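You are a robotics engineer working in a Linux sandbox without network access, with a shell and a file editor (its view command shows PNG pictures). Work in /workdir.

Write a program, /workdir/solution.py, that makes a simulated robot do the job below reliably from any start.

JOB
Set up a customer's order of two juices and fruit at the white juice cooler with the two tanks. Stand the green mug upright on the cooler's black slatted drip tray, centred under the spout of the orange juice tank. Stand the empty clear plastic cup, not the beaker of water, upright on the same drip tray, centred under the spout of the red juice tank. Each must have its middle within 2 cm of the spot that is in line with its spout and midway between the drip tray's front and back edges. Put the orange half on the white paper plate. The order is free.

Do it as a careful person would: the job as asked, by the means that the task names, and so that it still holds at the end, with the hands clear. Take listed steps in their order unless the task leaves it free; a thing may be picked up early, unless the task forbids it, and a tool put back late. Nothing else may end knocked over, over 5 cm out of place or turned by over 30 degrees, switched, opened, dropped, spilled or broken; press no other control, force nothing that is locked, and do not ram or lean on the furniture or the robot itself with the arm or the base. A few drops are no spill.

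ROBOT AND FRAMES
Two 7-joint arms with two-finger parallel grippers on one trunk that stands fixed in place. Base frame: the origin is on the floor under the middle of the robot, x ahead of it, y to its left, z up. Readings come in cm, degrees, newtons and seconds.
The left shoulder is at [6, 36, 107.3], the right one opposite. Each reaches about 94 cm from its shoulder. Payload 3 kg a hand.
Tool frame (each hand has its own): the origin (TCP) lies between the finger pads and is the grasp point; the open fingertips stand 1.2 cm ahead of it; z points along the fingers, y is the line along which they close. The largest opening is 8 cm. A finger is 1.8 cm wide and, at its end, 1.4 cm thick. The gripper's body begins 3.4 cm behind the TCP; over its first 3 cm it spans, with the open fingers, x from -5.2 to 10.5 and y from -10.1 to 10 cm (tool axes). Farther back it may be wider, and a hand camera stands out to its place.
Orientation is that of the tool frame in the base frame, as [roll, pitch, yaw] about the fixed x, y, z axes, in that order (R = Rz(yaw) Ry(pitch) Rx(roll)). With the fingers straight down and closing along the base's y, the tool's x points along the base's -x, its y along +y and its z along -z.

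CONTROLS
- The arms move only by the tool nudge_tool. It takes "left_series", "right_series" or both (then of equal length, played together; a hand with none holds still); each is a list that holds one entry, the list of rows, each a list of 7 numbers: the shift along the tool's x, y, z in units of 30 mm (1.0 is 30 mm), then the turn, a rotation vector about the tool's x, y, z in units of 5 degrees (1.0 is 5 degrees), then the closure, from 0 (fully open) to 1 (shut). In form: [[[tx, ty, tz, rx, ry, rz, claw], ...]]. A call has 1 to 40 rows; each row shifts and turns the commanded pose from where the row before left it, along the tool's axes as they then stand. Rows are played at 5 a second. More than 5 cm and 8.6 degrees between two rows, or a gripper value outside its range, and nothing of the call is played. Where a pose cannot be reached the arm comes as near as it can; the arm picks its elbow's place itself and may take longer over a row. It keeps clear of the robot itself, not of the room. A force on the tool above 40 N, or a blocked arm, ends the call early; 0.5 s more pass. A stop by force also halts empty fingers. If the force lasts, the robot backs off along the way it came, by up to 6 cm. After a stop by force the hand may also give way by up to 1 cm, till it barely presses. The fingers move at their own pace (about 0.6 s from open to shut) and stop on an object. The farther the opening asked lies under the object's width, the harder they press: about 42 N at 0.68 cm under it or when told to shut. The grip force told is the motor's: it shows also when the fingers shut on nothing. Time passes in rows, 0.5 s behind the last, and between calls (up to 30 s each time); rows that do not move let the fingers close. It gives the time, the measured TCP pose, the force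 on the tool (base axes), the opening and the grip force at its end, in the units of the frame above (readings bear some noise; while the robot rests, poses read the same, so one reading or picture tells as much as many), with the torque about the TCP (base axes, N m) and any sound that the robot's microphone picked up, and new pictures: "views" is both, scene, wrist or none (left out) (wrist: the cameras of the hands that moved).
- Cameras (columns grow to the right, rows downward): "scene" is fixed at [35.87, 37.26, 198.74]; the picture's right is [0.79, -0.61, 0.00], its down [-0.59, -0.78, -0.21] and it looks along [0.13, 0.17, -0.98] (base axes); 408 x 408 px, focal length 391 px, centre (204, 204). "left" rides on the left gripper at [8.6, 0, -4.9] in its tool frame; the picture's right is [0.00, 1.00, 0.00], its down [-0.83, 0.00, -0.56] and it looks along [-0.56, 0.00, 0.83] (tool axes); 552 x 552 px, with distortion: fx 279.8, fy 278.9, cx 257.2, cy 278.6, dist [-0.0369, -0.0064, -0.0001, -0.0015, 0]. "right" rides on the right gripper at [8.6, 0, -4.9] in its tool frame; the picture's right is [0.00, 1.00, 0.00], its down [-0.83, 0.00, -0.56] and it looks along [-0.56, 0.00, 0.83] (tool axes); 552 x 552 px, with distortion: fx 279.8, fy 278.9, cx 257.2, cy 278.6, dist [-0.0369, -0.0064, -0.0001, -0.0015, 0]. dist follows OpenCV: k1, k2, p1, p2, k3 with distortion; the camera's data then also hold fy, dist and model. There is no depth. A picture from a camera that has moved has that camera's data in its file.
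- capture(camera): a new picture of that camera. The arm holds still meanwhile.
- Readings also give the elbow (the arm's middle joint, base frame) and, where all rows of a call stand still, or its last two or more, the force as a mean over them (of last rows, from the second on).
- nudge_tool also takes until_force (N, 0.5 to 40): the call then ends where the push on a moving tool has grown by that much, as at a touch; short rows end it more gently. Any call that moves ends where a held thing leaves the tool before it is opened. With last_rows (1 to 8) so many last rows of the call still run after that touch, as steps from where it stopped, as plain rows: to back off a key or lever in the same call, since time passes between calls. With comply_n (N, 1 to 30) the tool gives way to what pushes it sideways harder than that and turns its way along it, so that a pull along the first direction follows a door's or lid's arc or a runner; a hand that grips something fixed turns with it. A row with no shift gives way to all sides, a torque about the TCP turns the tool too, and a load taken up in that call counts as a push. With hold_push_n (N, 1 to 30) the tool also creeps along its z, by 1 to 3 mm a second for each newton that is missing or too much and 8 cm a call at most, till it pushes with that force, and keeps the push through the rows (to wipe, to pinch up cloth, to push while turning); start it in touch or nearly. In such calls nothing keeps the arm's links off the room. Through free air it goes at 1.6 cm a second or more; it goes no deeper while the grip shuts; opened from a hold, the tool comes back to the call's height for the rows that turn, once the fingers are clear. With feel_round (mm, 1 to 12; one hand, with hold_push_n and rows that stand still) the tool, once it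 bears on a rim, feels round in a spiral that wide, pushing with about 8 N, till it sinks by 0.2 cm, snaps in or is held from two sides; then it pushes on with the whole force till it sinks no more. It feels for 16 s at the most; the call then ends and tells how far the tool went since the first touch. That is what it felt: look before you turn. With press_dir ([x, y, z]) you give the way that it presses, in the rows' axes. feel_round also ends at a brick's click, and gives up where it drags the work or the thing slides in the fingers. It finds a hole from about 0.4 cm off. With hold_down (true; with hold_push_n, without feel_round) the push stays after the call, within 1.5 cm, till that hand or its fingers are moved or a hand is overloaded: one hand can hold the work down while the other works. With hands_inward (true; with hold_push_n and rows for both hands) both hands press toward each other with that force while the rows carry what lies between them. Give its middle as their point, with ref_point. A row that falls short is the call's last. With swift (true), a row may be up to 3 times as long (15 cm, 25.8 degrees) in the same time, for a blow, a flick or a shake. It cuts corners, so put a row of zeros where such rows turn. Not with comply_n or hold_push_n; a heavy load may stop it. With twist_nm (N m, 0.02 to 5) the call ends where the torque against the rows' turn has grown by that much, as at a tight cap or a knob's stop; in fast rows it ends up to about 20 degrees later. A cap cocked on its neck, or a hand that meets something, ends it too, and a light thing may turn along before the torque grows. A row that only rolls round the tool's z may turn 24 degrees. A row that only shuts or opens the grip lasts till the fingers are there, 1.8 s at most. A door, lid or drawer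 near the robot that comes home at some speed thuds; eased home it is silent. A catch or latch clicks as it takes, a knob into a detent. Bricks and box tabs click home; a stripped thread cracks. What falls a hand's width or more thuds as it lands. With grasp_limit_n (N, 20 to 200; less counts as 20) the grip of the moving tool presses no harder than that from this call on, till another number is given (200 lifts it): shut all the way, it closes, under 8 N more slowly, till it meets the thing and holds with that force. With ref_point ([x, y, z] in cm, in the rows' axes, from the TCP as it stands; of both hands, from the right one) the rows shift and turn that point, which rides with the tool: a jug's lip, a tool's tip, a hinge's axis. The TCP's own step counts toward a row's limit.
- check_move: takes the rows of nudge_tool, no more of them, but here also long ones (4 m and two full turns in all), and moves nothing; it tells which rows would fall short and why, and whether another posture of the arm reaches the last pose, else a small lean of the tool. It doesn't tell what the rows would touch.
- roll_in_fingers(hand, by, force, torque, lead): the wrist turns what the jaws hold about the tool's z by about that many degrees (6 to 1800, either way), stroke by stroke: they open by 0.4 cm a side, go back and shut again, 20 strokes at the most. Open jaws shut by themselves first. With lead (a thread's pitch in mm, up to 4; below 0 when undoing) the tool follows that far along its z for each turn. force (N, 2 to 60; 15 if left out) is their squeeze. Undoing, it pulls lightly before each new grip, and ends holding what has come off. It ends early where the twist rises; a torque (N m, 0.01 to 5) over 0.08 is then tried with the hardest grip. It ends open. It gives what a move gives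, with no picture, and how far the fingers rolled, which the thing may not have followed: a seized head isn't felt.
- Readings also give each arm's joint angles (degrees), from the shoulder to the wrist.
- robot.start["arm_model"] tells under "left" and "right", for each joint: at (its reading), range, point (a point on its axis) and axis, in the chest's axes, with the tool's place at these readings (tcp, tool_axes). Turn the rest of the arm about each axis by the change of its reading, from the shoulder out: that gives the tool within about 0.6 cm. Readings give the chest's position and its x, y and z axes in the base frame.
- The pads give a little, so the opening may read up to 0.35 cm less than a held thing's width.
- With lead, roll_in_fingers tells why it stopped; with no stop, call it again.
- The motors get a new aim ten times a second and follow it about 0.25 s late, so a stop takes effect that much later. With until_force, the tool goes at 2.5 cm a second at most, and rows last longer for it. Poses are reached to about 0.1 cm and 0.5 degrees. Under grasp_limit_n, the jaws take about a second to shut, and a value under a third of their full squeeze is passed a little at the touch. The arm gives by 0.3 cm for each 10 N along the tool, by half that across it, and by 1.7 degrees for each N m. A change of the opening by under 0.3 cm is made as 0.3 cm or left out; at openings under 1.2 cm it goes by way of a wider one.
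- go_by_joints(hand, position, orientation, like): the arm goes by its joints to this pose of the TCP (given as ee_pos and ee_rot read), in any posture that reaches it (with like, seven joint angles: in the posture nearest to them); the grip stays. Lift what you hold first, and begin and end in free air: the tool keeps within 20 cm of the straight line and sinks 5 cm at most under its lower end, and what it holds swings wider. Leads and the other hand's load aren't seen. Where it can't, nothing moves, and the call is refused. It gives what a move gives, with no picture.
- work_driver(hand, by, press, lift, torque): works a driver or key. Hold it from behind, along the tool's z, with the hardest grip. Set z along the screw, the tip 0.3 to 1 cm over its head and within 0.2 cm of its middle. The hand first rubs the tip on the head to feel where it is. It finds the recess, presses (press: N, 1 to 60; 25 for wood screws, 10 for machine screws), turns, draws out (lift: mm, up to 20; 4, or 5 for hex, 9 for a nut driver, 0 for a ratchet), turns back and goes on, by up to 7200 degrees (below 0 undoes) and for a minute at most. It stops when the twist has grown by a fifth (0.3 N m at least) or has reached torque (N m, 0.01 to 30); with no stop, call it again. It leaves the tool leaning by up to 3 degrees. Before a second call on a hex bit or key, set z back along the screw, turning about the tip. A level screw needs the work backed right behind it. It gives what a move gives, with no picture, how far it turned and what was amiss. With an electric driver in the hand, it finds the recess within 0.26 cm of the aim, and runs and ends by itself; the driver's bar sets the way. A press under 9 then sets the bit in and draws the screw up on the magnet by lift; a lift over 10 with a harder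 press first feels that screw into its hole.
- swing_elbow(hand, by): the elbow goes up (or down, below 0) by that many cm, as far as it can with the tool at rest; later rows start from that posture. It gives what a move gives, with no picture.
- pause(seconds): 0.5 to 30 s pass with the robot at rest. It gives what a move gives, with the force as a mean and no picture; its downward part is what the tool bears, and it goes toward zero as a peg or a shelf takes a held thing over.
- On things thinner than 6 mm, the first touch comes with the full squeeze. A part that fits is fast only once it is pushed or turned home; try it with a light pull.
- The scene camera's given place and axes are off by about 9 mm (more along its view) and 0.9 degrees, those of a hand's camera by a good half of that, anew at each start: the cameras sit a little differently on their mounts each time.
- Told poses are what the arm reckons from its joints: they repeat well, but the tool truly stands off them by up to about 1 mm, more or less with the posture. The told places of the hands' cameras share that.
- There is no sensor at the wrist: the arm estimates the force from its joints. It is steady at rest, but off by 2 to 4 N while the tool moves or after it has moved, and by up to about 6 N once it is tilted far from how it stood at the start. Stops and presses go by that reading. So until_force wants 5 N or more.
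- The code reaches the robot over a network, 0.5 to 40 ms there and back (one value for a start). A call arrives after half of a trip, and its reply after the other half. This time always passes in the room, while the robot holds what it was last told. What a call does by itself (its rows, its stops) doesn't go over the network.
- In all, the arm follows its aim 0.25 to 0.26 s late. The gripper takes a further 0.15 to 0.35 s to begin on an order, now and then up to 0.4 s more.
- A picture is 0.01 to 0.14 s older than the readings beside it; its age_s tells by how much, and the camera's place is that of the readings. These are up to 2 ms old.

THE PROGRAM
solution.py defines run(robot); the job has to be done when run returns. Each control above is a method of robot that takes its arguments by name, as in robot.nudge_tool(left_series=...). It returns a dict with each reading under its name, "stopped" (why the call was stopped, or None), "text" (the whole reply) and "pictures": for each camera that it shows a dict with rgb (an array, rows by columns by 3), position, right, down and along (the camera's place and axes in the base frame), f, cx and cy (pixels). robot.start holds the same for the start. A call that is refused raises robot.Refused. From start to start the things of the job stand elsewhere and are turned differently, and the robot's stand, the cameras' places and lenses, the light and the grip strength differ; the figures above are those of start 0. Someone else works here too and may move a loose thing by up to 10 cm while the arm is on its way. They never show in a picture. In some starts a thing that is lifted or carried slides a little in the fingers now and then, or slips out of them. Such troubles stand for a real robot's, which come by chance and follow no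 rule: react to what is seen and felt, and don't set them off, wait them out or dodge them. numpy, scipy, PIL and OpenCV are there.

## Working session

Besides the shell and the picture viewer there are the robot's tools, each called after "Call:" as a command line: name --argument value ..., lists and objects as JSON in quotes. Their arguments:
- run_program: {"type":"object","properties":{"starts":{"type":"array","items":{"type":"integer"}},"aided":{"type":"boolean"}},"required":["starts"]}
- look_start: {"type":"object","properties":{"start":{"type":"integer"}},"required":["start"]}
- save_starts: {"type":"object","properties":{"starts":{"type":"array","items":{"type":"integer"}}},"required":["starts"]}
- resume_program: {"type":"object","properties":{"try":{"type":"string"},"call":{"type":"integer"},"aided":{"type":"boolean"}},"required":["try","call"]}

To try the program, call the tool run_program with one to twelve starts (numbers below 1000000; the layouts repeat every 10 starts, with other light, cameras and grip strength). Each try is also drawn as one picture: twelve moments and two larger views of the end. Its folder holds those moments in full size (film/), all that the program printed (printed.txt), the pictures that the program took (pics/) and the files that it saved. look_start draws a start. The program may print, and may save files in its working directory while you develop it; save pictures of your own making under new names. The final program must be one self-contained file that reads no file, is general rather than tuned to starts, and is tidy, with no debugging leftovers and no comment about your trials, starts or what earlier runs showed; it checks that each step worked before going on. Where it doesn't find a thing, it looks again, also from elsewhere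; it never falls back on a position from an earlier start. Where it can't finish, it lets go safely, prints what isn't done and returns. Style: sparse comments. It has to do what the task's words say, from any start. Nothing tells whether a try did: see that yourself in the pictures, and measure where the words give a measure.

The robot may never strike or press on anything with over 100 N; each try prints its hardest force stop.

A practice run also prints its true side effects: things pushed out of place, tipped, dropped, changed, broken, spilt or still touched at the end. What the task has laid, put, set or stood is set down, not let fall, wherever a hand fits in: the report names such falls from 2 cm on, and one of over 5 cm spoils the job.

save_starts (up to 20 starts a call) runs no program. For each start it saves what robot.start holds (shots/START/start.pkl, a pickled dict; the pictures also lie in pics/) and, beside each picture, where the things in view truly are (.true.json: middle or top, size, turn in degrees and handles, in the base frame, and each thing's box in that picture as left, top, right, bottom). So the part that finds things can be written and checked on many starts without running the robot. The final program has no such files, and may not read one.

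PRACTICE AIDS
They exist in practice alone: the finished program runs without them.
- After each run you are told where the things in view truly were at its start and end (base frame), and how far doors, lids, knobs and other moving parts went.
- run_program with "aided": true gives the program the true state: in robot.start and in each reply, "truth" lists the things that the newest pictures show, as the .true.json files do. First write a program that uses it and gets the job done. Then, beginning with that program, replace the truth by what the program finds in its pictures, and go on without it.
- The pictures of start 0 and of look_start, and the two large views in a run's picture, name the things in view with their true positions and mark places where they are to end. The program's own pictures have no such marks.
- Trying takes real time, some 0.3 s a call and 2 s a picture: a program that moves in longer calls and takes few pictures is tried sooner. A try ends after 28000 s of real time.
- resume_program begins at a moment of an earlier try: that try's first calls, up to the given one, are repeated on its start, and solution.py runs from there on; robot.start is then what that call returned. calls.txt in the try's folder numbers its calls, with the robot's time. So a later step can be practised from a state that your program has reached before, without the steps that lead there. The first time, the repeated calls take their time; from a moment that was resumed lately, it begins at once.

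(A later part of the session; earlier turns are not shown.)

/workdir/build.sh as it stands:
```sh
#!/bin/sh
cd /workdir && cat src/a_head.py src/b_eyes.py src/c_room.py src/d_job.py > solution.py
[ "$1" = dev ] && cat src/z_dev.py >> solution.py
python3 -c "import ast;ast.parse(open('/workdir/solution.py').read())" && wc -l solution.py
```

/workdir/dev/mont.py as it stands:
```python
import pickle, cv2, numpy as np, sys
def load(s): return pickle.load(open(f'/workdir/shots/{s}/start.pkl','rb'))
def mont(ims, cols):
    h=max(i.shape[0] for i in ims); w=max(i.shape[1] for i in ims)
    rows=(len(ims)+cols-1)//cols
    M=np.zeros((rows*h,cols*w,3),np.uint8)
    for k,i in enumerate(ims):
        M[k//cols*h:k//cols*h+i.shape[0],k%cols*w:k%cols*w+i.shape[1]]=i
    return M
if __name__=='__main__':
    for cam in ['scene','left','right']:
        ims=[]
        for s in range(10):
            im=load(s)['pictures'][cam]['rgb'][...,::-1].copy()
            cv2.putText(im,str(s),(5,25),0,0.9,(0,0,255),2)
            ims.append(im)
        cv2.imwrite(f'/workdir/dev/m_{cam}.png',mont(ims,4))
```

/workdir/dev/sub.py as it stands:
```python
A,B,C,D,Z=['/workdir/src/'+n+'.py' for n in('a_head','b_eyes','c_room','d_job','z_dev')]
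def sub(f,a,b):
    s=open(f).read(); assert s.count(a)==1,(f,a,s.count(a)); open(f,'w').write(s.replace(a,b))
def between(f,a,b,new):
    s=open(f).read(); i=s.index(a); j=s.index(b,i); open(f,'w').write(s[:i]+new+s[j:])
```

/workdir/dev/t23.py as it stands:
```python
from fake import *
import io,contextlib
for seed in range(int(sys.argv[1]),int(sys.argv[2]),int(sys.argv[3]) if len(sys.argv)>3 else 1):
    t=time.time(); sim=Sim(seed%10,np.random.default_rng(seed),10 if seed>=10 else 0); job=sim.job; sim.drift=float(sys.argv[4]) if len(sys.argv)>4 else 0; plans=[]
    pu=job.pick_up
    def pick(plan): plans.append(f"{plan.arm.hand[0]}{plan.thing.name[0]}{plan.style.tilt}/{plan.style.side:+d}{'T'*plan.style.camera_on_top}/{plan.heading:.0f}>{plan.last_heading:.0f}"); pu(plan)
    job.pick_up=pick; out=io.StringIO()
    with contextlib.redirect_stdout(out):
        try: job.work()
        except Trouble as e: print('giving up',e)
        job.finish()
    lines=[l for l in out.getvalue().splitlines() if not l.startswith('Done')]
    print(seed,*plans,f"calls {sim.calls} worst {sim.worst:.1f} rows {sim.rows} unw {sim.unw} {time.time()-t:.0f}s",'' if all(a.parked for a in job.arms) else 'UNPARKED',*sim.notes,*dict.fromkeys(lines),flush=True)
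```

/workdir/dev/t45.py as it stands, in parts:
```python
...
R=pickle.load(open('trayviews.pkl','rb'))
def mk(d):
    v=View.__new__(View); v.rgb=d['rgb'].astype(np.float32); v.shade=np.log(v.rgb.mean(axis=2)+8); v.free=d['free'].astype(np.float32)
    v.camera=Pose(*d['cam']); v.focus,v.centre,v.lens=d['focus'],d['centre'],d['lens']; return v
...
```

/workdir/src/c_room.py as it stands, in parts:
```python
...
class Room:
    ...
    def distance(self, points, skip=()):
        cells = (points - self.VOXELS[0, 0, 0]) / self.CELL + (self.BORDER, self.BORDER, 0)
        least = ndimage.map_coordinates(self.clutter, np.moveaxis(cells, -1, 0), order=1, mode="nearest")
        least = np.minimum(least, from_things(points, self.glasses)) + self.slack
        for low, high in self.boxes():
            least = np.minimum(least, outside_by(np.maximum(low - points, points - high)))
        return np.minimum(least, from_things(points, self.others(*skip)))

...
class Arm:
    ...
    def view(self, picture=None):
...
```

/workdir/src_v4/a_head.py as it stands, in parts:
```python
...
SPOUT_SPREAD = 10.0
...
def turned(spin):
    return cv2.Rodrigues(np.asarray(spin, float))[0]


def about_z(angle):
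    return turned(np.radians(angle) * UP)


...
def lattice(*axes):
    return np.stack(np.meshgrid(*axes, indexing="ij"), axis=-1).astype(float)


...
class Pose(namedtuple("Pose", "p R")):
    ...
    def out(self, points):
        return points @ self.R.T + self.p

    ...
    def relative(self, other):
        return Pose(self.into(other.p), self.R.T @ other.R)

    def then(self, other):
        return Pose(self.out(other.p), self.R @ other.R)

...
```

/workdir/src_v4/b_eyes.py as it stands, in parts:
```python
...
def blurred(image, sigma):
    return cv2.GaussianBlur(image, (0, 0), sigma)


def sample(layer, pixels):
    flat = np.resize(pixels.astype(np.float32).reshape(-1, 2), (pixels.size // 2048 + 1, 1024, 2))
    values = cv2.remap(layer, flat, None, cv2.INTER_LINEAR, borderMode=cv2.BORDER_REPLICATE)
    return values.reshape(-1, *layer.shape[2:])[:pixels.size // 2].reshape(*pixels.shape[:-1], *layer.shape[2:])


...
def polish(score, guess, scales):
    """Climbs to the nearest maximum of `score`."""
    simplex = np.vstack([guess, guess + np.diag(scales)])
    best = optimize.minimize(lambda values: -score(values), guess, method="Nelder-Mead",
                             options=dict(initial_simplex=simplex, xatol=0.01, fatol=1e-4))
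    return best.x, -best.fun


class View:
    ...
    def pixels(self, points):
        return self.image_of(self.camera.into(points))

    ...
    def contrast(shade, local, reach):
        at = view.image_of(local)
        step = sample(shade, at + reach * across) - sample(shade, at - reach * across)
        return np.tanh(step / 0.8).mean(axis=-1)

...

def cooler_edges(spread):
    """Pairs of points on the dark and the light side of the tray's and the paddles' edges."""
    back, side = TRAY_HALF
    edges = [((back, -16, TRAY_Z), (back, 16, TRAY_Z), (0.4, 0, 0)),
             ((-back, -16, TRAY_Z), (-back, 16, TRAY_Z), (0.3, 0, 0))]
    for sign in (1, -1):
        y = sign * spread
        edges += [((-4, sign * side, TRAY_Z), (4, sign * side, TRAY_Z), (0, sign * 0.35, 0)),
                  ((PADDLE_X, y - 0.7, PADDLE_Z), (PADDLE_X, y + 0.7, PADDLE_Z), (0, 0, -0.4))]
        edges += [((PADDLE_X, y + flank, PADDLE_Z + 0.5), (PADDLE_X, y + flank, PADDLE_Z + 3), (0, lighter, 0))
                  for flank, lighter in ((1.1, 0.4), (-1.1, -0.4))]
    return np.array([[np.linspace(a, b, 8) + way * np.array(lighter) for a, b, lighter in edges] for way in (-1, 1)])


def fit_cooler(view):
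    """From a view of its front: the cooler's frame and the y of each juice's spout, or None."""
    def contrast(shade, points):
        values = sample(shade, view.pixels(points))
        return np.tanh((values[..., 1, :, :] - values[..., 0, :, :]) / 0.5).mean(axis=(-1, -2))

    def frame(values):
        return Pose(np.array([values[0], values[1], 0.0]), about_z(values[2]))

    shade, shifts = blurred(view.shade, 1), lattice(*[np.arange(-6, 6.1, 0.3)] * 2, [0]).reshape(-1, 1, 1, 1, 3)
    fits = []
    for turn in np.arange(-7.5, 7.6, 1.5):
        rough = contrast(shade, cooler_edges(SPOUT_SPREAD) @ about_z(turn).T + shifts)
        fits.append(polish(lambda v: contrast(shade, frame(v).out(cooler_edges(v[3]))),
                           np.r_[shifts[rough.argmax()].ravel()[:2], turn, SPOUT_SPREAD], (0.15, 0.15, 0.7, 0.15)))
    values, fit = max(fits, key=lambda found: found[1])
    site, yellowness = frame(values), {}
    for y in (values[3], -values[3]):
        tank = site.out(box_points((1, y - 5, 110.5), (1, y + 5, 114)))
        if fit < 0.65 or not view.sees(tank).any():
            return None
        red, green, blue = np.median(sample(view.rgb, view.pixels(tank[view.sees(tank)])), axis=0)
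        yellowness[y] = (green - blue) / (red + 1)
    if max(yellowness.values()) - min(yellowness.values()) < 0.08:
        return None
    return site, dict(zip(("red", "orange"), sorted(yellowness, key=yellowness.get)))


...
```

```bash
cd /workdir/dev; python3 - <<'EOF'
from sub import *
sub(B,"def cooler_edges(spread):","def cooler_edges():")
sub(B,"        y = sign * spread\n","        y = sign * SPOUT_SPREAD\n")
between(B,'''    def contrast(shade, points):
        values = sample(shade, view.pixels(points))''','''        tank = site.out(''','''    def contrast(points):
        values = sample(shade, view.pixels(points))
        return np.tanh((values[..., 1, :, :] - values[..., 0, :, :]) / 0.5).mean(axis=(-1, -2))

    def frame(x, y, turn):
        return Pose(np.array([x, y, 0.0]), about_z(turn))

    def score(values):
        """The last value is a nod of the camera on its mount, which would otherwise pass for a change in distance."""
        nod = turned(np.radians(values[3]) * view.camera.R[:, 0])
        return contrast((frame(*values[:3]).out(edges) - view.camera.p) @ nod + view.camera.p)

    edges, shade, steps = cooler_edges(), blurred(view.shade, 1), (0.15, 0.15, 0.7, 0.3)
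    shifts, fits = lattice(*[np.arange(-6, 6.1, 0.3)] * 2, [0]).reshape(-1, 1, 1, 1, 3), []
    for turn in np.arange(-7.5, 7.6, 1.5):
        rough = contrast(edges @ about_z(turn).T + shifts)
        fits.append(polish(score, np.r_[shifts[rough.argmax()].ravel()[:2], turn, 0.0], steps))
    values, fit = polish(score, max(fits, key=lambda found: found[1])[0], steps)
    site, yellowness = frame(*values[:3]), {}
    for y in (SPOUT_SPREAD, -SPOUT_SPREAD):
''')
EOF
cat > t46.py <<'EOF'
from lib import *
exec(open('t45.py').read().split('def fit')[0])
rng=np.random.default_rng(0); E=[]
for s,o in R:
    v=mk([d for i,t,h,d in o if t.startswith('find')][-1]); off=Pose(np.r_[rng.normal(0,1.5,2),0],about_z(rng.normal(0,2)))
    v.camera=off.relative(v.camera); r=fit_cooler(v)
    if not r: print(s,None); continue
    F=off.then(r[0]); e=np.r_[(F.out(np.array([0,10,0.]))-(0,10,0))[:2],(F.out(np.array([0,-10,0.]))+(0,10,0))[:2]]; E.append(e)
    if np.abs(e).max()>0.33 or r[1]['red']>0: print(s,e,r[1])
E=np.array(E); print(E.mean(0),E.std(0))
EOF
OMP_NUM_THREADS=1 python3 t46.py; awk 'length>120' ../src/[a-d]_*.py
```

```text
100 [-0.03 -0.38 -0.18 -0.38] {'red': -10.0, 'orange': 10.0}
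122 [ 0.19 -0.34  0.15 -0.34] {'red': -10.0, 'orange': 10.0}
125 [-0.14  0.36 -0.09  0.36] {'red': -10.0, 'orange': 10.0}
[-0.03 -0.01 -0.05 -0.01] [0.13 0.15 0.11 0.15]
```

```bash
cd /workdir/dev; export OMP_NUM_THREADS=1; (timeout 560 python3 t23.py 0 10 > o1.txt 2>&1 &) ; timeout 560 python3 t23.py 14 84 10 1.5 > o2.txt 2>&1; sleep 5; cut -c1-330 o1.txt o2.txt
```

```text
0 lc30/+1/0>15 lm30/+1/15>30 lo0/+0/8>0 calls 57 worst 6.1 rows 379 unw 1 6s 
1 rc38/-1/-30>-30 rm30/+1/30>30 lo25/+0T/8>0 calls 61 worst 7.7 rows 472 unw 4 10s 
2 lc30/+1/15>15 lm30/+1/15>30 lo18/+0/0>0 calls 55 worst 6.5 rows 381 unw 2 6s 
3 rc30/+1/15>15 lm30/+1/0>15 lo25/+0T/-8>-8 calls 64 worst 8.2 rows 486 unw 4 7s 
4 rc30/+1/-30>15 lm38/-1/-75>-45 lo25/+0T/-30>-30 calls 66 worst 8.4 rows 472 unw 4 10s 
5 rc30/+1/15>15 lm30/+1/15>30 lo46/+0T/-30>-22 calls 64 worst 5.3 rows 463 unw 4 7s 
6 rc38/-1/-60>-30 lm30/+1/15>30 lo18/+0/0>0 calls 62 worst 4.5 rows 449 unw 3 9s 
7 rc30/-1/-30>-15 lm30/+1/15>30 lo0/+0/22>22 calls 67 worst 4.5 rows 428 unw 8 13s  far unwind far unwind far unwind far unwind far unwind far unwind
8 rc30/-1/0>-15 lm30/+1/15>15 lo0/+0/0>0 calls 63 worst 5.2 rows 428 unw 4 7s 
9 rc30/+1/-15>15 lm30/+1/30>30 lo25/+0T/30>0 calls 63 worst 6.0 rows 455 unw 5 7s 
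14 rc30/+1/15>15 lm38/-1/-75>-45 lo25/+0T/-30>-30 calls 68 worst 7.8 rows 485 unw 4 11s  moved cup [-1. 33.]
24 rc30/+1/-30>15 rm30/+1/0>15 lo25/+0T/-30>-30 calls 73 worst 7.0 rows 529 unw 5 11s  moved mug [ 6. 31.]
34 rc30/+1/15>15 lm38/-1/-75>-45 lo25/+0T/-30>-30 calls 68 worst 7.8 rows 487 unw 4 11s  moved cup [-1. 35.]
44 rc30/+1/-30>15 lm38/-1/-75>-45 lo25/+0T/0>0 calls 67 worst 7.8 rows 472 unw 4 12s  moved orange [27. 58.]
54 rc30/+1/-30>15 rm30/+1/0>15 lo25/+0T/-30>-30 calls 71 worst 6.2 rows 518 unw 5 11s  moved mug [ 1. 29.]
64 rc30/+1/-30>15 lm38/-1/-75>-45 lo46/+0T/-15>-15 calls 72 worst 2.2 rows 489 unw 4 12s  moved orange [39. 58.]
74 rc30/-1/-15>-15 lm38/-1/-75>-45 lo25/+0T/-30>-30 calls 69 worst 7.8 rows 475 unw 4 11s  moved cup [ 1. 30.]
```

```bash
cd /workdir; ./build.sh dev
```

```text
1560 solution.py
```

Call:
run_program --starts '[127,147,157,167,177,187,144,154,164,145,146,140]'

```text
start 127: the program ran to its end; ended at 232 s after 174 calls; force stops 0; side effects: none; picture: runs/020_start127/film.png
truly, at the start (base frame, cm): mug middle [42.1, 6.4, 84.7], turned -90.0 degrees; left juice cooler drip tray top [46.5, -27.0, 84.2], turned -90.0 degrees; clear drink cup middle [45.8, -11.7, 84.8], turned 173.0 degrees; right juice cooler drip tray top [46.5, -47.0, 84.2], turned -90.0 degrees; orange half middle [73.3, 24.0, 81.7], turned 27.0 degrees; paper plate middle [57.7, 41.7, 80.9], turned 98.0 degrees; left juice cooler paddle middle [50.6, -27.0, 103.6], turned to -0.0 degrees (shut 0.0, open 22.0); right juice cooler paddle middle [50.6, -47.0, 103.6], turned to -0.0 degrees (shut 0.0, open 22.0); teaspoon middle [71.0, -7.0, 80.7], turned -180.0 degrees; pau bun middle [59.4, 56.8, 81.9]; kettle lid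 middle [87.1, 3.5, 101.5], turned to -0.0 degrees (shut 0.0, open 82.0)
truly, at the end (base frame, cm): mug middle [46.9, -27.8, 88.9], turned -60.0 degrees; left juice cooler drip tray top [46.5, -27.0, 84.2], turned -90.0 degrees; clear drink cup middle [46.4, -47.3, 89.0], turned -170.0 degrees; right juice cooler drip tray top [46.5, -47.0, 84.2], turned -90.0 degrees; orange half middle [57.6, 42.1, 82.1], turned 27.0 degrees; paper plate middle [57.7, 41.7, 80.9], turned 98.0 degrees; right juice cooler paddle middle [50.6, -47.0, 103.6], turned to -0.0 degrees (shut 0.0, open 22.0); sponge middle [48.0, 65.0, 81.6]; bun steamer door middle [69.9, 69.3, 94.9], turned to 0.0 degrees (shut 0.0, open 110.0)
truly, parts that move: left juice cooler paddle turns from 0 (shut) to 22 (open) degrees: -0 at the start, -0 to -0 on the way, -0 at the end; right juice cooler paddle turns from 0 (shut) to 22 (open) degrees: -0 at the start, -0 to -0 on the way, -0 at the end; kettle lid turns from 0 (shut) to 82 (open) degrees: -0 at the start, -0 to -0 on the way, -0 at the end; bun steamer door turns from 0 (shut) to 110 (open) degrees: 0 at the start, 0 to 0 on the way, 0 at the end; bun steamer power switch turns from -24 (shut) to 24 (open) degrees: -24 at the start, -24 to -24 on the way, -24 at the end; kettle switch turns from 0 (shut) to 14 (open) degrees: 0 at the start, 0 to 0 on the way, 0 at the end
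Done: the cup is under the red juice's spout.
Done: the mug is under the orange juice's spout.
Done: the orange is on the plate.

start 147: the program ran to its end; ended at 236 s after 180 calls; force stops 0; side effects: none; picture: runs/020_start147/film.png
truly, at the start (base frame, cm): mug middle [42.1, 6.4, 84.7], turned -90.0 degrees; left juice cooler drip tray top [46.5, -27.0, 84.2], turned -90.0 degrees; clear drink cup middle [45.8, -11.7, 84.8], turned 173.0 degrees; right juice cooler drip tray top [46.5, -47.0, 84.2], turned -90.0 degrees; orange half middle [73.3, 24.0, 81.7], turned 27.0 degrees; paper plate middle [57.7, 41.7, 80.9], turned 98.0 degrees; left juice cooler paddle middle [50.6, -27.0, 103.6], turned to -0.0 degrees (shut 0.0, open 22.0); kettle lid middle [87.1, 3.5, 101.5], turned to -0.0 degrees (shut 0.0, open 82.0); right juice cooler paddle middle [50.6, -47.0, 103.6], turned to -0.0 degrees (shut 0.0, open 22.0); water beaker middle [90.0, 32.0, 86.0], turned -90.0 degrees; kettle switch middle [77.3, -1.7, 83.8], turned to 0.0 degrees (shut 0.0, open 14.0); kettle middle [87.0, 0.7, 91.4], turned -90.0 degrees; kettle base middle [87.0, 3.8, 81.1], turned -90.0 degrees; teaspoon middle [71.0, -7.0, 80.7], turned -180.0 degrees; bun steamer power switch middle [69.9, 57.0, 83.1], turned to -24.0 degrees (shut -24.0, open 24.0); pau bun middle [59.4, 56.8, 81.9]
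truly, at the end (base frame, cm): mug middle [47.0, -27.8, 88.9], turned -76.0 degrees; left juice cooler drip tray top [46.5, -27.0, 84.2], turned -90.0 degrees; clear drink cup middle [46.7, -47.2, 89.0], turned -171.0 degrees; right juice cooler drip tray top [46.5, -47.0, 84.2], turned -90.0 degrees; orange half middle [57.5, 42.2, 82.1], turned 24.0 degrees; paper plate middle [57.7, 41.7, 80.9], turned 98.0 degrees; right juice cooler paddle middle [50.6, -47.0, 103.6], turned to -0.0 degrees (shut 0.0, open 22.0); sponge middle [48.0, 65.0, 81.6]; bun steamer door middle [69.9, 69.3, 94.9], turned to 0.0 degrees (shut 0.0, open 110.0)
truly, parts that move: left juice cooler paddle turns from 0 (shut) to 22 (open) degrees: -0 at the start, -0 to -0 on the way, -0 at the end; kettle lid turns from 0 (shut) to 82 (open) degrees: -0 at the start, -0 to -0 on the way, -0 at the end; right juice cooler paddle turns from 0 (shut) to 22 (open) degrees: -0 at the start, -0 to -0 on the way, -0 at the end; kettle switch turns from 0 (shut) to 14 (open) degrees: 0 at the start, 0 to 0 on the way, 0 at the end; bun steamer power switch turns from -24 (shut) to 24 (open) degrees: -24 at the start, -24 to -24 on the way, -24 at the end; bun steamer door turns from 0 (shut) to 110 (open) degrees: 0 at the start, 0 to 0 on the way, 0 at the end
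Done: the cup is under the red juice's spout.
Done: the mug is under the orange juice's spout.
Done: the orange is on the plate.

start 157: the program ran to its end; ended at 219 s after 160 calls; force stops 0; side effects: none; picture: runs/020_start157/film.png
truly, at the start (base frame, cm): mug middle [42.1, 6.4, 84.7], turned -90.0 degrees; left juice cooler drip tray top [46.5, -27.0, 84.2], turned -90.0 degrees; clear drink cup middle [45.8, -11.7, 84.8], turned 173.0 degrees; right juice cooler drip tray top [46.5, -47.0, 84.2], turned -90.0 degrees; orange half middle [73.3, 24.0, 81.7], turned 27.0 degrees; paper plate middle [57.7, 41.7, 80.9], turned 98.0 degrees; left juice cooler paddle middle [50.6, -27.0, 103.6], turned to -0.0 degrees (shut 0.0, open 22.0); right juice cooler paddle middle [50.6, -47.0, 103.6], turned to -0.0 degrees (shut 0.0, open 22.0); kettle lid middle [87.1, 3.5, 101.5], turned to -0.0 degrees (shut 0.0, open 82.0); teaspoon middle [71.0, -7.0, 80.7], turned -180.0 degrees; kettle switch middle [77.3, -1.7, 83.8], turned to 0.0 degrees (shut 0.0, open 14.0)
truly, at the end (base frame, cm): mug middle [46.8, -27.5, 88.9], turned -74.0 degrees; left juice cooler drip tray top [46.5, -27.0, 84.2], turned -90.0 degrees; clear drink cup middle [46.8, -47.1, 89.0], turned 178.0 degrees; right juice cooler drip tray top [46.5, -47.0, 84.2], turned -90.0 degrees; orange half middle [58.0, 42.0, 82.1], turned 26.0 degrees; paper plate middle [57.7, 41.7, 80.9], turned 98.0 degrees; right juice cooler paddle middle [50.6, -47.0, 103.6], turned to -0.0 degrees (shut 0.0, open 22.0); sponge middle [48.0, 65.0, 81.6]; bun steamer door middle [69.9, 69.3, 94.9], turned to 0.0 degrees (shut 0.0, open 110.0)
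truly, parts that move: left juice cooler paddle turns from 0 (shut) to 22 (open) degrees: -0 at the start, -0 to -0 on the way, -0 at the end; right juice cooler paddle turns from 0 (shut) to 22 (open) degrees: -0 at the start, -0 to -0 on the way, -0 at the end; kettle lid turns from 0 (shut) to 82 (open) degrees: -0 at the start, -0 to -0 on the way, -0 at the end; kettle switch turns from 0 (shut) to 14 (open) degrees: 0 at the start, 0 to 0 on the way, 0 at the end; bun steamer door turns from 0 (shut) to 110 (open) degrees: 0 at the start, 0 to 0 on the way, 0 at the end; bun steamer power switch turns from -24 (shut) to 24 (open) degrees: -24 at the start, -24 to -24 on the way, -24 at the end
Done: the cup is under the red juice's spout.
Done: the mug is under the orange juice's spout.
Done: the orange is on the plate.

start 167: the program ran to its end; ended at 194 s after 101 calls; force stops 0; side effects: none; picture: runs/020_start167/film.png
truly, at the start (base frame, cm): mug middle [42.1, 6.4, 84.7], turned -90.0 degrees; left juice cooler drip tray top [46.5, -27.0, 84.2], turned -90.0 degrees; clear drink cup middle [45.8, -11.7, 84.8], turned 173.0 degrees; right juice cooler drip tray top [46.5, -47.0, 84.2], turned -90.0 degrees; orange half middle [73.3, 24.0, 81.7], turned 27.0 degrees; paper plate middle [57.7, 41.7, 80.9], turned 98.0 degrees; left juice cooler paddle middle [50.5, -27.0, 103.6], turned to -0.0 degrees (shut 0.0, open 22.0); right juice cooler paddle middle [50.5, -47.0, 103.6], turned to -0.0 degrees (shut 0.0, open 22.0); kettle lid middle [87.1, 3.5, 101.5], turned to -0.0 degrees (shut 0.0, open 82.0); water beaker middle [90.0, 32.0, 86.0], turned -90.0 degrees; pau bun middle [59.4, 56.8, 81.9]; kettle switch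 middle [77.3, -1.7, 83.8], turned to 0.0 degrees (shut 0.0, open 14.0); bun steamer power switch middle [69.9, 57.0, 83.1], turned to -24.0 degrees (shut -24.0, open 24.0); kettle middle [87.0, 0.7, 91.4], turned -90.0 degrees
truly, at the end (base frame, cm): mug middle [46.4, -27.5, 88.9], turned -91.0 degrees; left juice cooler drip tray top [46.5, -27.0, 84.2], turned -90.0 degrees; clear drink cup middle [46.8, -46.8, 89.0], turned 171.0 degrees; right juice cooler drip tray top [46.5, -47.0, 84.2], turned -90.0 degrees; orange half middle [57.7, 42.3, 82.1], turned 27.0 degrees; paper plate middle [57.7, 41.7, 80.9], turned 98.0 degrees; right juice cooler paddle middle [50.5, -47.0, 103.6], turned to -0.0 degrees (shut 0.0, open 22.0); sponge middle [48.0, 65.0, 81.6]; bun steamer door middle [69.9, 69.2, 94.9], turned to 0.0 degrees (shut 0.0, open 110.0)
truly, parts that move: left juice cooler paddle turns from 0 (shut) to 22 (open) degrees: -0 at the start, -0 to -0 on the way, -0 at the end; right juice cooler paddle turns from 0 (shut) to 22 (open) degrees: -0 at the start, -0 to -0 on the way, -0 at the end; kettle lid turns from 0 (shut) to 82 (open) degrees: -0 at the start, -0 to -0 on the way, -0 at the end; kettle switch turns from 0 (shut) to 14 (open) degrees: 0 at the start, 0 to 0 on the way, 0 at the end; bun steamer power switch turns from -24 (shut) to 24 (open) degrees: -24 at the start, -24 to -24 on the way, -24 at the end; bun steamer door turns from 0 (shut) to 110 (open) degrees: 0 at the start, 0 to 0 on the way, 0 at the end
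Done: the cup is under the red juice's spout.
Done: the mug is under the orange juice's spout.
Done: the orange is on the plate.

start 177: the program ran to its end; ended at 257 s after 190 calls; force stops 0; side effects: none; picture: runs/020_start177/film.png
truly, at the start (base frame, cm): mug middle [42.1, 6.4, 84.7], turned -90.0 degrees; left juice cooler drip tray top [46.5, -27.0, 84.2], turned -90.0 degrees; clear drink cup middle [45.8, -11.7, 84.8], turned 173.0 degrees; right juice cooler drip tray top [46.5, -47.0, 84.2], turned -90.0 degrees; orange half middle [73.3, 24.0, 81.7], turned 27.0 degrees; paper plate middle [57.7, 41.7, 80.9], turned 98.0 degrees; left juice cooler paddle middle [50.6, -27.0, 103.6], turned to -0.0 degrees (shut 0.0, open 22.0); right juice cooler paddle middle [50.6, -47.0, 103.6], turned to -0.0 degrees (shut 0.0, open 22.0); kettle lid middle [87.1, 3.5, 101.5], turned to -0.0 degrees (shut 0.0, open 82.0); kettle switch middle [77.3, -1.7, 83.8], turned to 0.0 degrees (shut 0.0, open 14.0); teaspoon middle [71.0, -7.0, 80.7], turned -180.0 degrees; kettle middle [87.0, 0.7, 91.4], turned -90.0 degrees
truly, at the end (base frame, cm): mug middle [47.7, -27.8, 88.9], turned -70.0 degrees; left juice cooler drip tray top [46.5, -27.0, 84.2], turned -90.0 degrees; clear drink cup middle [46.8, -47.3, 89.0], turned 169.0 degrees; right juice cooler drip tray top [46.5, -47.0, 84.2], turned -90.0 degrees; orange half middle [57.9, 42.0, 82.1], turned 26.0 degrees; paper plate middle [57.7, 41.7, 80.9], turned 98.0 degrees; right juice cooler paddle middle [50.6, -47.0, 103.6], turned to -0.0 degrees (shut 0.0, open 22.0); sponge middle [48.0, 65.0, 81.6]; bun steamer door middle [69.9, 69.3, 94.9], turned to 0.0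 degrees (shut 0.0, open 110.0)
truly, parts that move: left juice cooler paddle turns from 0 (shut) to 22 (open) degrees: -0 at the start, -0 to -0 on the way, -0 at the end; right juice cooler paddle turns from 0 (shut) to 22 (open) degrees: -0 at the start, -0 to -0 on the way, -0 at the end; kettle lid turns from 0 (shut) to 82 (open) degrees: -0 at the start, -0 to -0 on the way, -0 at the end; kettle switch turns from 0 (shut) to 14 (open) degrees: 0 at the start, 0 to 0 on the way, 0 at the end; bun steamer power switch turns from -24 (shut) to 24 (open) degrees: -24 at the start, -24 to -24 on the way, -24 at the end; bun steamer door turns from 0 (shut) to 110 (open) degrees: 0 at the start, 0 to 0 on the way, 0 at the end
Looking again: the orange slipped out of the fingers.
Done: the cup is under the red juice's spout.
Done: the mug is under the orange juice's spout.
Done: the orange is on the plate.

start 187: the program ran to its end; ended at 206 s after 114 calls; force stops 0; side effects: none; picture: runs/020_start187/film.png
truly, at the start (base frame, cm): mug middle [42.1, 6.4, 84.7], turned -90.0 degrees; left juice cooler drip tray top [46.5, -27.0, 84.2], turned -90.0 degrees; clear drink cup middle [45.8, -11.7, 84.8], turned 173.0 degrees; right juice cooler drip tray top [46.5, -47.0, 84.2], turned -90.0 degrees; orange half middle [73.3, 24.0, 81.7], turned 27.0 degrees; paper plate middle [57.7, 41.7, 80.9], turned 98.0 degrees; left juice cooler paddle middle [50.6, -27.0, 103.6], turned to -0.0 degrees (shut 0.0, open 22.0); kettle lid middle [87.1, 3.5, 101.5], turned to -0.0 degrees (shut 0.0, open 82.0); water beaker middle [90.0, 32.0, 86.0], turned -90.0 degrees; pau bun middle [59.4, 56.8, 81.9]; teaspoon middle [71.0, -7.0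, 80.7], turned -180.0 degrees; bun steamer power switch middle [69.9, 57.0, 83.1], turned to -24.0 degrees (shut -24.0, open 24.0); kettle switch middle [77.3, -1.7, 83.8], turned to 0.0 degrees (shut 0.0, open 14.0); kettle middle [87.0, 0.7, 91.4], turned -90.0 degrees
truly, at the end (base frame, cm): mug middle [46.4, -27.9, 88.9], turned -88.0 degrees; left juice cooler drip tray top [46.5, -27.0, 84.2], turned -90.0 degrees; clear drink cup middle [46.5, -47.3, 89.0], turned -156.0 degrees; right juice cooler drip tray top [46.5, -47.0, 84.2], turned -90.0 degrees; orange half middle [57.8, 41.6, 82.1], turned 27.0 degrees; paper plate middle [57.7, 41.7, 80.9], turned 98.0 degrees; right juice cooler paddle middle [50.6, -47.0, 103.6], turned to -0.0 degrees (shut 0.0, open 22.0); sponge middle [48.0, 65.0, 81.6]; bun steamer door middle [69.9, 69.3, 94.9], turned to 0.0 degrees (shut 0.0, open 110.0)
truly, parts that move: left juice cooler paddle turns from 0 (shut) to 22 (open) degrees: -0 at the start, -0 to -0 on the way, -0 at the end; kettle lid turns from 0 (shut) to 82 (open) degrees: -0 at the start, -0 to -0 on the way, -0 at the end; bun steamer power switch turns from -24 (shut) to 24 (open) degrees: -24 at the start, -24 to -24 on the way, -24 at the end; kettle switch turns from 0 (shut) to 14 (open) degrees: 0 at the start, 0 to 0 on the way, 0 at the end; bun steamer door turns from 0 (shut) to 110 (open) degrees: 0 at the start, 0 to 0 on the way, 0 at the end; right juice cooler paddle turns from 0 (shut) to 22 (open) degrees: -0 at the start, -0 to -0 on the way, -0 at the end
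Done: the cup is under the red juice's spout.
Done: the mug is under the orange juice's spout.
Done: the orange is on the plate.

start 144: the program ran to its end; ended at 254 s after 140 calls; force stops 0; side effects: none; picture: runs/020_start144/film.png
truly, at the start (base frame, cm): mug middle [67.5, -11.2, 84.7], turned -90.0 degrees; left juice cooler drip tray top [56.5, -27.0, 84.2], turned -90.0 degrees; clear drink cup middle [55.7, -10.6, 84.8], turned 88.0 degrees; right juice cooler drip tray top [56.5, -47.0, 84.2], turned -90.0 degrees; orange half middle [89.1, 18.7, 81.7], turned -17.0 degrees; paper plate middle [60.5, 14.3, 80.9], turned 173.0 degrees; left juice cooler paddle middle [60.5, -27.0, 103.6], turned to -0.0 degrees (shut 0.0, open 22.0); right juice cooler paddle middle [60.5, -47.0, 103.6], turned to -0.0 degrees (shut 0.0, open 22.0); kettle lid middle [97.1, 3.5, 101.5], turned to -0.0 degrees (shut 0.0, open 82.0); kettle switch middle [87.3, -1.7, 83.8], turned to 0.0 degrees (shut 0.0, open 14.0); teaspoon middle [81.0, -7.0, 80.7], turned -180.0 degrees; kettle middle [97.0, 0.7, 91.4], turned -90.0 degrees
truly, at the end (base frame, cm): mug middle [57.0, -27.7, 88.9], turned -58.0 degrees; left juice cooler drip tray top [56.5, -27.0, 84.2], turned -90.0 degrees; clear drink cup middle [56.7, -47.2, 89.0], turned 90.0 degrees; right juice cooler drip tray top [56.5, -47.0, 84.2], turned -90.0 degrees; orange half middle [59.5, 14.2, 82.1], turned -10.0 degrees; paper plate middle [60.5, 14.3, 80.9], turned 173.0 degrees; right juice cooler paddle middle [60.5, -47.0, 103.6], turned to -0.0 degrees (shut 0.0, open 22.0)
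truly, parts that move: left juice cooler paddle turns from 0 (shut) to 22 (open) degrees: -0 at the start, -0 to -0 on the way, -0 at the end; right juice cooler paddle turns from 0 (shut) to 22 (open) degrees: -0 at the start, -0 to -0 on the way, -0 at the end; kettle lid turns from 0 (shut) to 82 (open) degrees: -0 at the start, -0 to -0 on the way, -0 at the end; kettle switch turns from 0 (shut) to 14 (open) degrees: 0 at the start, 0 to 0 on the way, 0 at the end; bun steamer door turns from 0 (shut) to 110 (open) degrees: 0 at the start, 0 to 0 on the way, 0 at the end; bun steamer power switch turns from -24 (shut) to 24 (open) degrees: -24 at the start, -24 to -24 on the way, -24 at the end
Looking again: the grip missed the orange.
Done: the cup is under the red juice's spout.
Done: the mug is under the orange juice's spout.
Done: the orange is on the plate.

start 154: the program ran to its end; ended at 271 s after 140 calls; force stops 0; side effects: none; picture: runs/020_start154/film.png
truly, at the start (base frame, cm): mug middle [67.5, -11.2, 84.7], turned -90.0 degrees; left juice cooler drip tray top [56.5, -27.0, 84.2], turned -90.0 degrees; clear drink cup middle [55.7, -10.6, 84.8], turned 88.0 degrees; right juice cooler drip tray top [56.5, -47.0, 84.2], turned -90.0 degrees; orange half middle [89.1, 18.7, 81.7], turned -17.0 degrees; paper plate middle [60.5, 14.3, 80.9], turned 173.0 degrees; left juice cooler paddle middle [60.6, -27.0, 103.6], turned to -0.0 degrees (shut 0.0, open 22.0); right juice cooler paddle middle [60.6, -47.0, 103.6], turned to -0.0 degrees (shut 0.0, open 22.0); kettle lid middle [97.1, 3.5, 101.5], turned to -0.0 degrees (shut 0.0, open 82.0); teaspoon middle [81.0, -7.0, 80.7], turned -180.0 degrees
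truly, at the end (base frame, cm): mug middle [56.8, -27.8, 88.9], turned -62.0 degrees; left juice cooler drip tray top [56.5, -27.0, 84.2], turned -90.0 degrees; clear drink cup middle [57.4, -47.0, 89.0], turned 104.0 degrees; right juice cooler drip tray top [56.5, -47.0, 84.2], turned -90.0 degrees; orange half middle [60.2, 14.1, 82.1], turned -17.0 degrees; paper plate middle [60.5, 14.3, 80.9], turned 173.0 degrees; right juice cooler paddle middle [60.6, -47.0, 103.6], turned to -0.0 degrees (shut 0.0, open 22.0)
truly, parts that move: left juice cooler paddle turns from 0 (shut) to 22 (open) degrees: -0 at the start, -0 to -0 on the way, -0 at the end; right juice cooler paddle turns from 0 (shut) to 22 (open) degrees: -0 at the start, -0 to -0 on the way, -0 at the end; kettle lid turns from 0 (shut) to 82 (open) degrees: -0 at the start, -0 to -0 on the way, -0 at the end; kettle switch turns from 0 (shut) to 14 (open) degrees: 0 at the start, 0 to 0 on the way, 0 at the end; bun steamer door turns from 0 (shut) to 110 (open) degrees: 0 at the start, 0 to 0 on the way, 0 at the end; bun steamer power switch turns from -24 (shut) to 24 (open) degrees: -24 at the start, -24 to -24 on the way, -24 at the end
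Looking again: the cup could not be lowered to its spot.
Looking again: the cup is not where it was.
Done: the cup is under the red juice's spout.
Done: the mug is under the orange juice's spout.
Done: the orange is on the plate.

start 164: the program ran to its end; ended at 224 s after 127 calls; force stops 0; side effects: none; picture: runs/020_start164/film.png
truly, at the start (base frame, cm): mug middle [67.5, -11.2, 84.7], turned -90.0 degrees; left juice cooler drip tray top [56.5, -27.0, 84.2], turned -90.0 degrees; clear drink cup middle [55.7, -10.6, 84.8], turned 88.0 degrees; right juice cooler drip tray top [56.5, -47.0, 84.2], turned -90.0 degrees; orange half middle [89.1, 18.7, 81.7], turned -17.0 degrees; paper plate middle [60.5, 14.3, 80.9], turned 173.0 degrees; left juice cooler paddle middle [60.6, -27.0, 103.6], turned to -0.0 degrees (shut 0.0, open 22.0); right juice cooler paddle middle [60.6, -47.0, 103.6], turned to -0.0 degrees (shut 0.0, open 22.0); kettle lid middle [97.1, 3.5, 101.5], turned to -0.0 degrees (shut 0.0, open 82.0); teaspoon middle [81.0, -7.0, 80.7], turned -180.0 degrees; kettle switch middle [87.3, -1.7, 83.8], turned to 0.0 degrees (shut 0.0, open 14.0)
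truly, at the end (base frame, cm): mug middle [57.0, -27.8, 88.9], turned -56.0 degrees; left juice cooler drip tray top [56.5, -27.0, 84.2], turned -90.0 degrees; clear drink cup middle [56.6, -46.9, 89.0], turned 87.0 degrees; right juice cooler drip tray top [56.5, -47.0, 84.2], turned -90.0 degrees; orange half middle [60.1, 14.1, 82.1], turned -17.0 degrees; paper plate middle [60.5, 14.3, 80.9], turned 173.0 degrees; right juice cooler paddle middle [60.6, -47.0, 103.6], turned to -0.0 degrees (shut 0.0, open 22.0); sponge middle [58.0, 65.0, 81.6]
truly, parts that move: left juice cooler paddle turns from 0 (shut) to 22 (open) degrees: -0 at the start, -0 to -0 on the way, -0 at the end; right juice cooler paddle turns from 0 (shut) to 22 (open) degrees: -0 at the start, -0 to -0 on the way, -0 at the end; kettle lid turns from 0 (shut) to 82 (open) degrees: -0 at the start, -0 to -0 on the way, -0 at the end; kettle switch turns from 0 (shut) to 14 (open) degrees: 0 at the start, 0 to 0 on the way, 0 at the end; bun steamer door turns from 0 (shut) to 110 (open) degrees: 0 at the start, 0 to 0 on the way, 0 at the end; bun steamer power switch turns from -24 (shut) to 24 (open) degrees: -24 at the start, -24 to -24 on the way, -24 at the end
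Done: the cup is under the red juice's spout.
Done: the mug is under the orange juice's spout.
Done: the orange is on the plate.

start 145: the program ran to its end; ended at 237 s after 128 calls; force stops 0; side effects: none; picture: runs/020_start145/film.png
truly, at the start (base frame, cm): mug middle [59.8, 13.0, 84.7], turned -90.0 degrees; left juice cooler drip tray top [56.5, -17.0, 84.2], turned -90.0 degrees; clear drink cup middle [55.4, -2.0, 84.8], turned -103.0 degrees; right juice cooler drip tray top [56.5, -37.0, 84.2], turned -90.0 degrees; orange half middle [94.7, 28.6, 81.7], turned 113.0 degrees; paper plate middle [64.3, 47.7, 80.9], turned 129.0 degrees; left juice cooler paddle middle [60.5, -17.0, 103.6], turned to -0.0 degrees (shut 0.0, open 22.0); right juice cooler paddle middle [60.5, -37.0, 103.6], turned to -0.0 degrees (shut 0.0, open 22.0)
truly, at the end (base frame, cm): mug middle [56.8, -17.7, 88.9], turned -77.0 degrees; left juice cooler drip tray top [56.5, -17.0, 84.2], turned -90.0 degrees; clear drink cup middle [57.1, -36.8, 89.0], turned -107.0 degrees; right juice cooler drip tray top [56.5, -37.0, 84.2], turned -90.0 degrees; orange half middle [63.3, 47.7, 82.1], turned 120.0 degrees; paper plate middle [64.3, 47.7, 80.9], turned 129.0 degrees; right juice cooler paddle middle [60.5, -37.0, 103.6], turned to -0.0 degrees (shut 0.0, open 22.0)
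truly, parts that move: left juice cooler paddle turns from 0 (shut) to 22 (open) degrees: -0 at the start, -0 to -0 on the way, -0 at the end; right juice cooler paddle turns from 0 (shut) to 22 (open) degrees: -0 at the start, -0 to -0 on the way, -0 at the end; kettle switch turns from 0 (shut) to 14 (open) degrees: 0 at the start, 0 to 0 on the way, 0 at the end; kettle lid turns from 0 (shut) to 82 (open) degrees: -0 at the start, -0 to -0 on the way, -0 at the end; bun steamer power switch turns from -24 (shut) to 24 (open) degrees: -24 at the start, -24 to -24 on the way, -24 at the end; bun steamer door turns from 0 (shut) to 110 (open) degrees: 0 at the start, 0 to 0 on the way, 0 at the end
Putting off the orange: there is no clear way to move the orange.
Done: the cup is under the red juice's spout.
Done: the mug is under the orange juice's spout.
Done: the orange is on the plate.

start 146: the program ran to its end; ended at 199 s after 106 calls; force stops 0; side effects: none; picture: runs/020_start146/film.png
truly, at the start (base frame, cm): mug middle [67.9, 17.1, 84.7], turned -90.0 degrees; left juice cooler drip tray top [56.5, -17.0, 84.2], turned -90.0 degrees; clear drink cup middle [64.8, 1.2, 84.8], turned -176.0 degrees; right juice cooler drip tray top [56.5, -37.0, 84.2], turned -90.0 degrees; orange half middle [83.4, 29.0, 81.7], turned -15.0 degrees; paper plate middle [60.9, 39.5, 80.9], turned 104.0 degrees; left juice cooler paddle middle [60.6, -17.0, 103.6], turned to -0.0 degrees (shut 0.0, open 22.0); right juice cooler paddle middle [60.6, -37.0, 103.6], turned to -0.0 degrees (shut 0.0, open 22.0)
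truly, at the end (base frame, cm): mug middle [56.9, -17.6, 88.9], turned -74.0 degrees; left juice cooler drip tray top [56.5, -17.0, 84.2], turned -90.0 degrees; clear drink cup middle [56.9, -37.0, 89.0], turned -109.0 degrees; right juice cooler drip tray top [56.5, -37.0, 84.2], turned -90.0 degrees; orange half middle [60.5, 39.7, 82.1], turned -14.0 degrees; paper plate middle [60.9, 39.5, 80.9], turned 104.0 degrees; right juice cooler paddle middle [60.6, -37.0, 103.6], turned to -0.0 degrees (shut 0.0, open 22.0)
truly, parts that move: left juice cooler paddle turns from 0 (shut) to 22 (open) degrees: -0 at the start, -0 to -0 on the way, -0 at the end; right juice cooler paddle turns from 0 (shut) to 22 (open) degrees: -0 at the start, -0 to -0 on the way, -0 at the end; kettle switch turns from 0 (shut) to 14 (open) degrees: 0 at the start, 0 to 0 on the way, 0 at the end; kettle lid turns from 0 (shut) to 82 (open) degrees: -0 at the start, -0 to -0 on the way, -0 at the end; bun steamer power switch turns from -24 (shut) to 24 (open) degrees: -24 at the start, -24 to -24 on the way, -24 at the end; bun steamer door turns from 0 (shut) to 110 (open) degrees: 0 at the start, 0 to 0 on the way, 0 at the end
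Done: the cup is under the red juice's spout.
Done: the mug is under the orange juice's spout.
Done: the orange is on the plate.

start 140: the program ran to its end; ended at 187 s after 109 calls; force stops 0; side effects: none; picture: runs/020_start140/film.png
truly, at the start (base frame, cm): mug middle [53.8, 70.5, 84.7], turned -45.0 degrees; left juice cooler drip tray top [62.6, 45.6, 84.2], turned -45.0 degrees; clear drink cup middle [52.2, 55.2, 84.8], turned 37.0 degrees; right juice cooler drip tray top [76.7, 31.5, 84.2], turned -45.0 degrees; orange half middle [40.9, 103.0, 81.7], turned -91.0 degrees; paper plate middle [25.7, 87.3, 80.9], turned -85.0 degrees; left juice cooler paddle middle [65.4, 48.5, 103.6], turned to -0.0 degrees (shut 0.0, open 22.0)
truly, at the end (base frame, cm): mug middle [63.2, 45.7, 88.9], turned -27.0 degrees; left juice cooler drip tray top [62.6, 45.6, 84.2], turned -45.0 degrees; clear drink cup middle [76.7, 31.5, 89.0], turned 48.0 degrees; right juice cooler drip tray top [76.7, 31.5, 84.2], turned -45.0 degrees; paper plate middle [25.7, 87.4, 80.9], turned -85.0 degrees; left juice cooler paddle middle [65.4, 48.5, 103.6], turned to -0.0 degrees (shut 0.0, open 22.0)
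truly, parts that move: left juice cooler paddle turns from 0 (shut) to 22 (open) degrees: -0 at the start, -0 to -0 on the way, -0 at the end; right juice cooler paddle turns from 0 (shut) to 22 (open) degrees: -0 at the start, -0 to -0 on the way, -0 at the end; kettle lid turns from 0 (shut) to 82 (open) degrees: -0 at the start, -0 to -0 on the way, -0 at the end; kettle switch turns from 0 (shut) to 14 (open) degrees: 0 at the start, 0 to 0 on the way, 0 at the end; bun steamer power switch turns from -24 (shut) to 24 (open) degrees: -24 at the start, -24 to -24 on the way, -24 at the end; bun steamer door turns from 0 (shut) to 110 (open) degrees: 0 at the start, 0 to 0 on the way, 0 at the end; fourth cardboard box front flap turns from -90 (shut) to 60 (open) degrees: 6 at the start, 6 to 6 on the way, 6 at the end; fourth cardboard box right flap turns from -90 (shut) to 60 (open) degrees: 5 at the start, 5 to 5 on the way, 5 at the end
Done: the cup is under the red juice's spout.
Done: the mug is under the orange juice's spout.
Done: the orange is on the plate.
```

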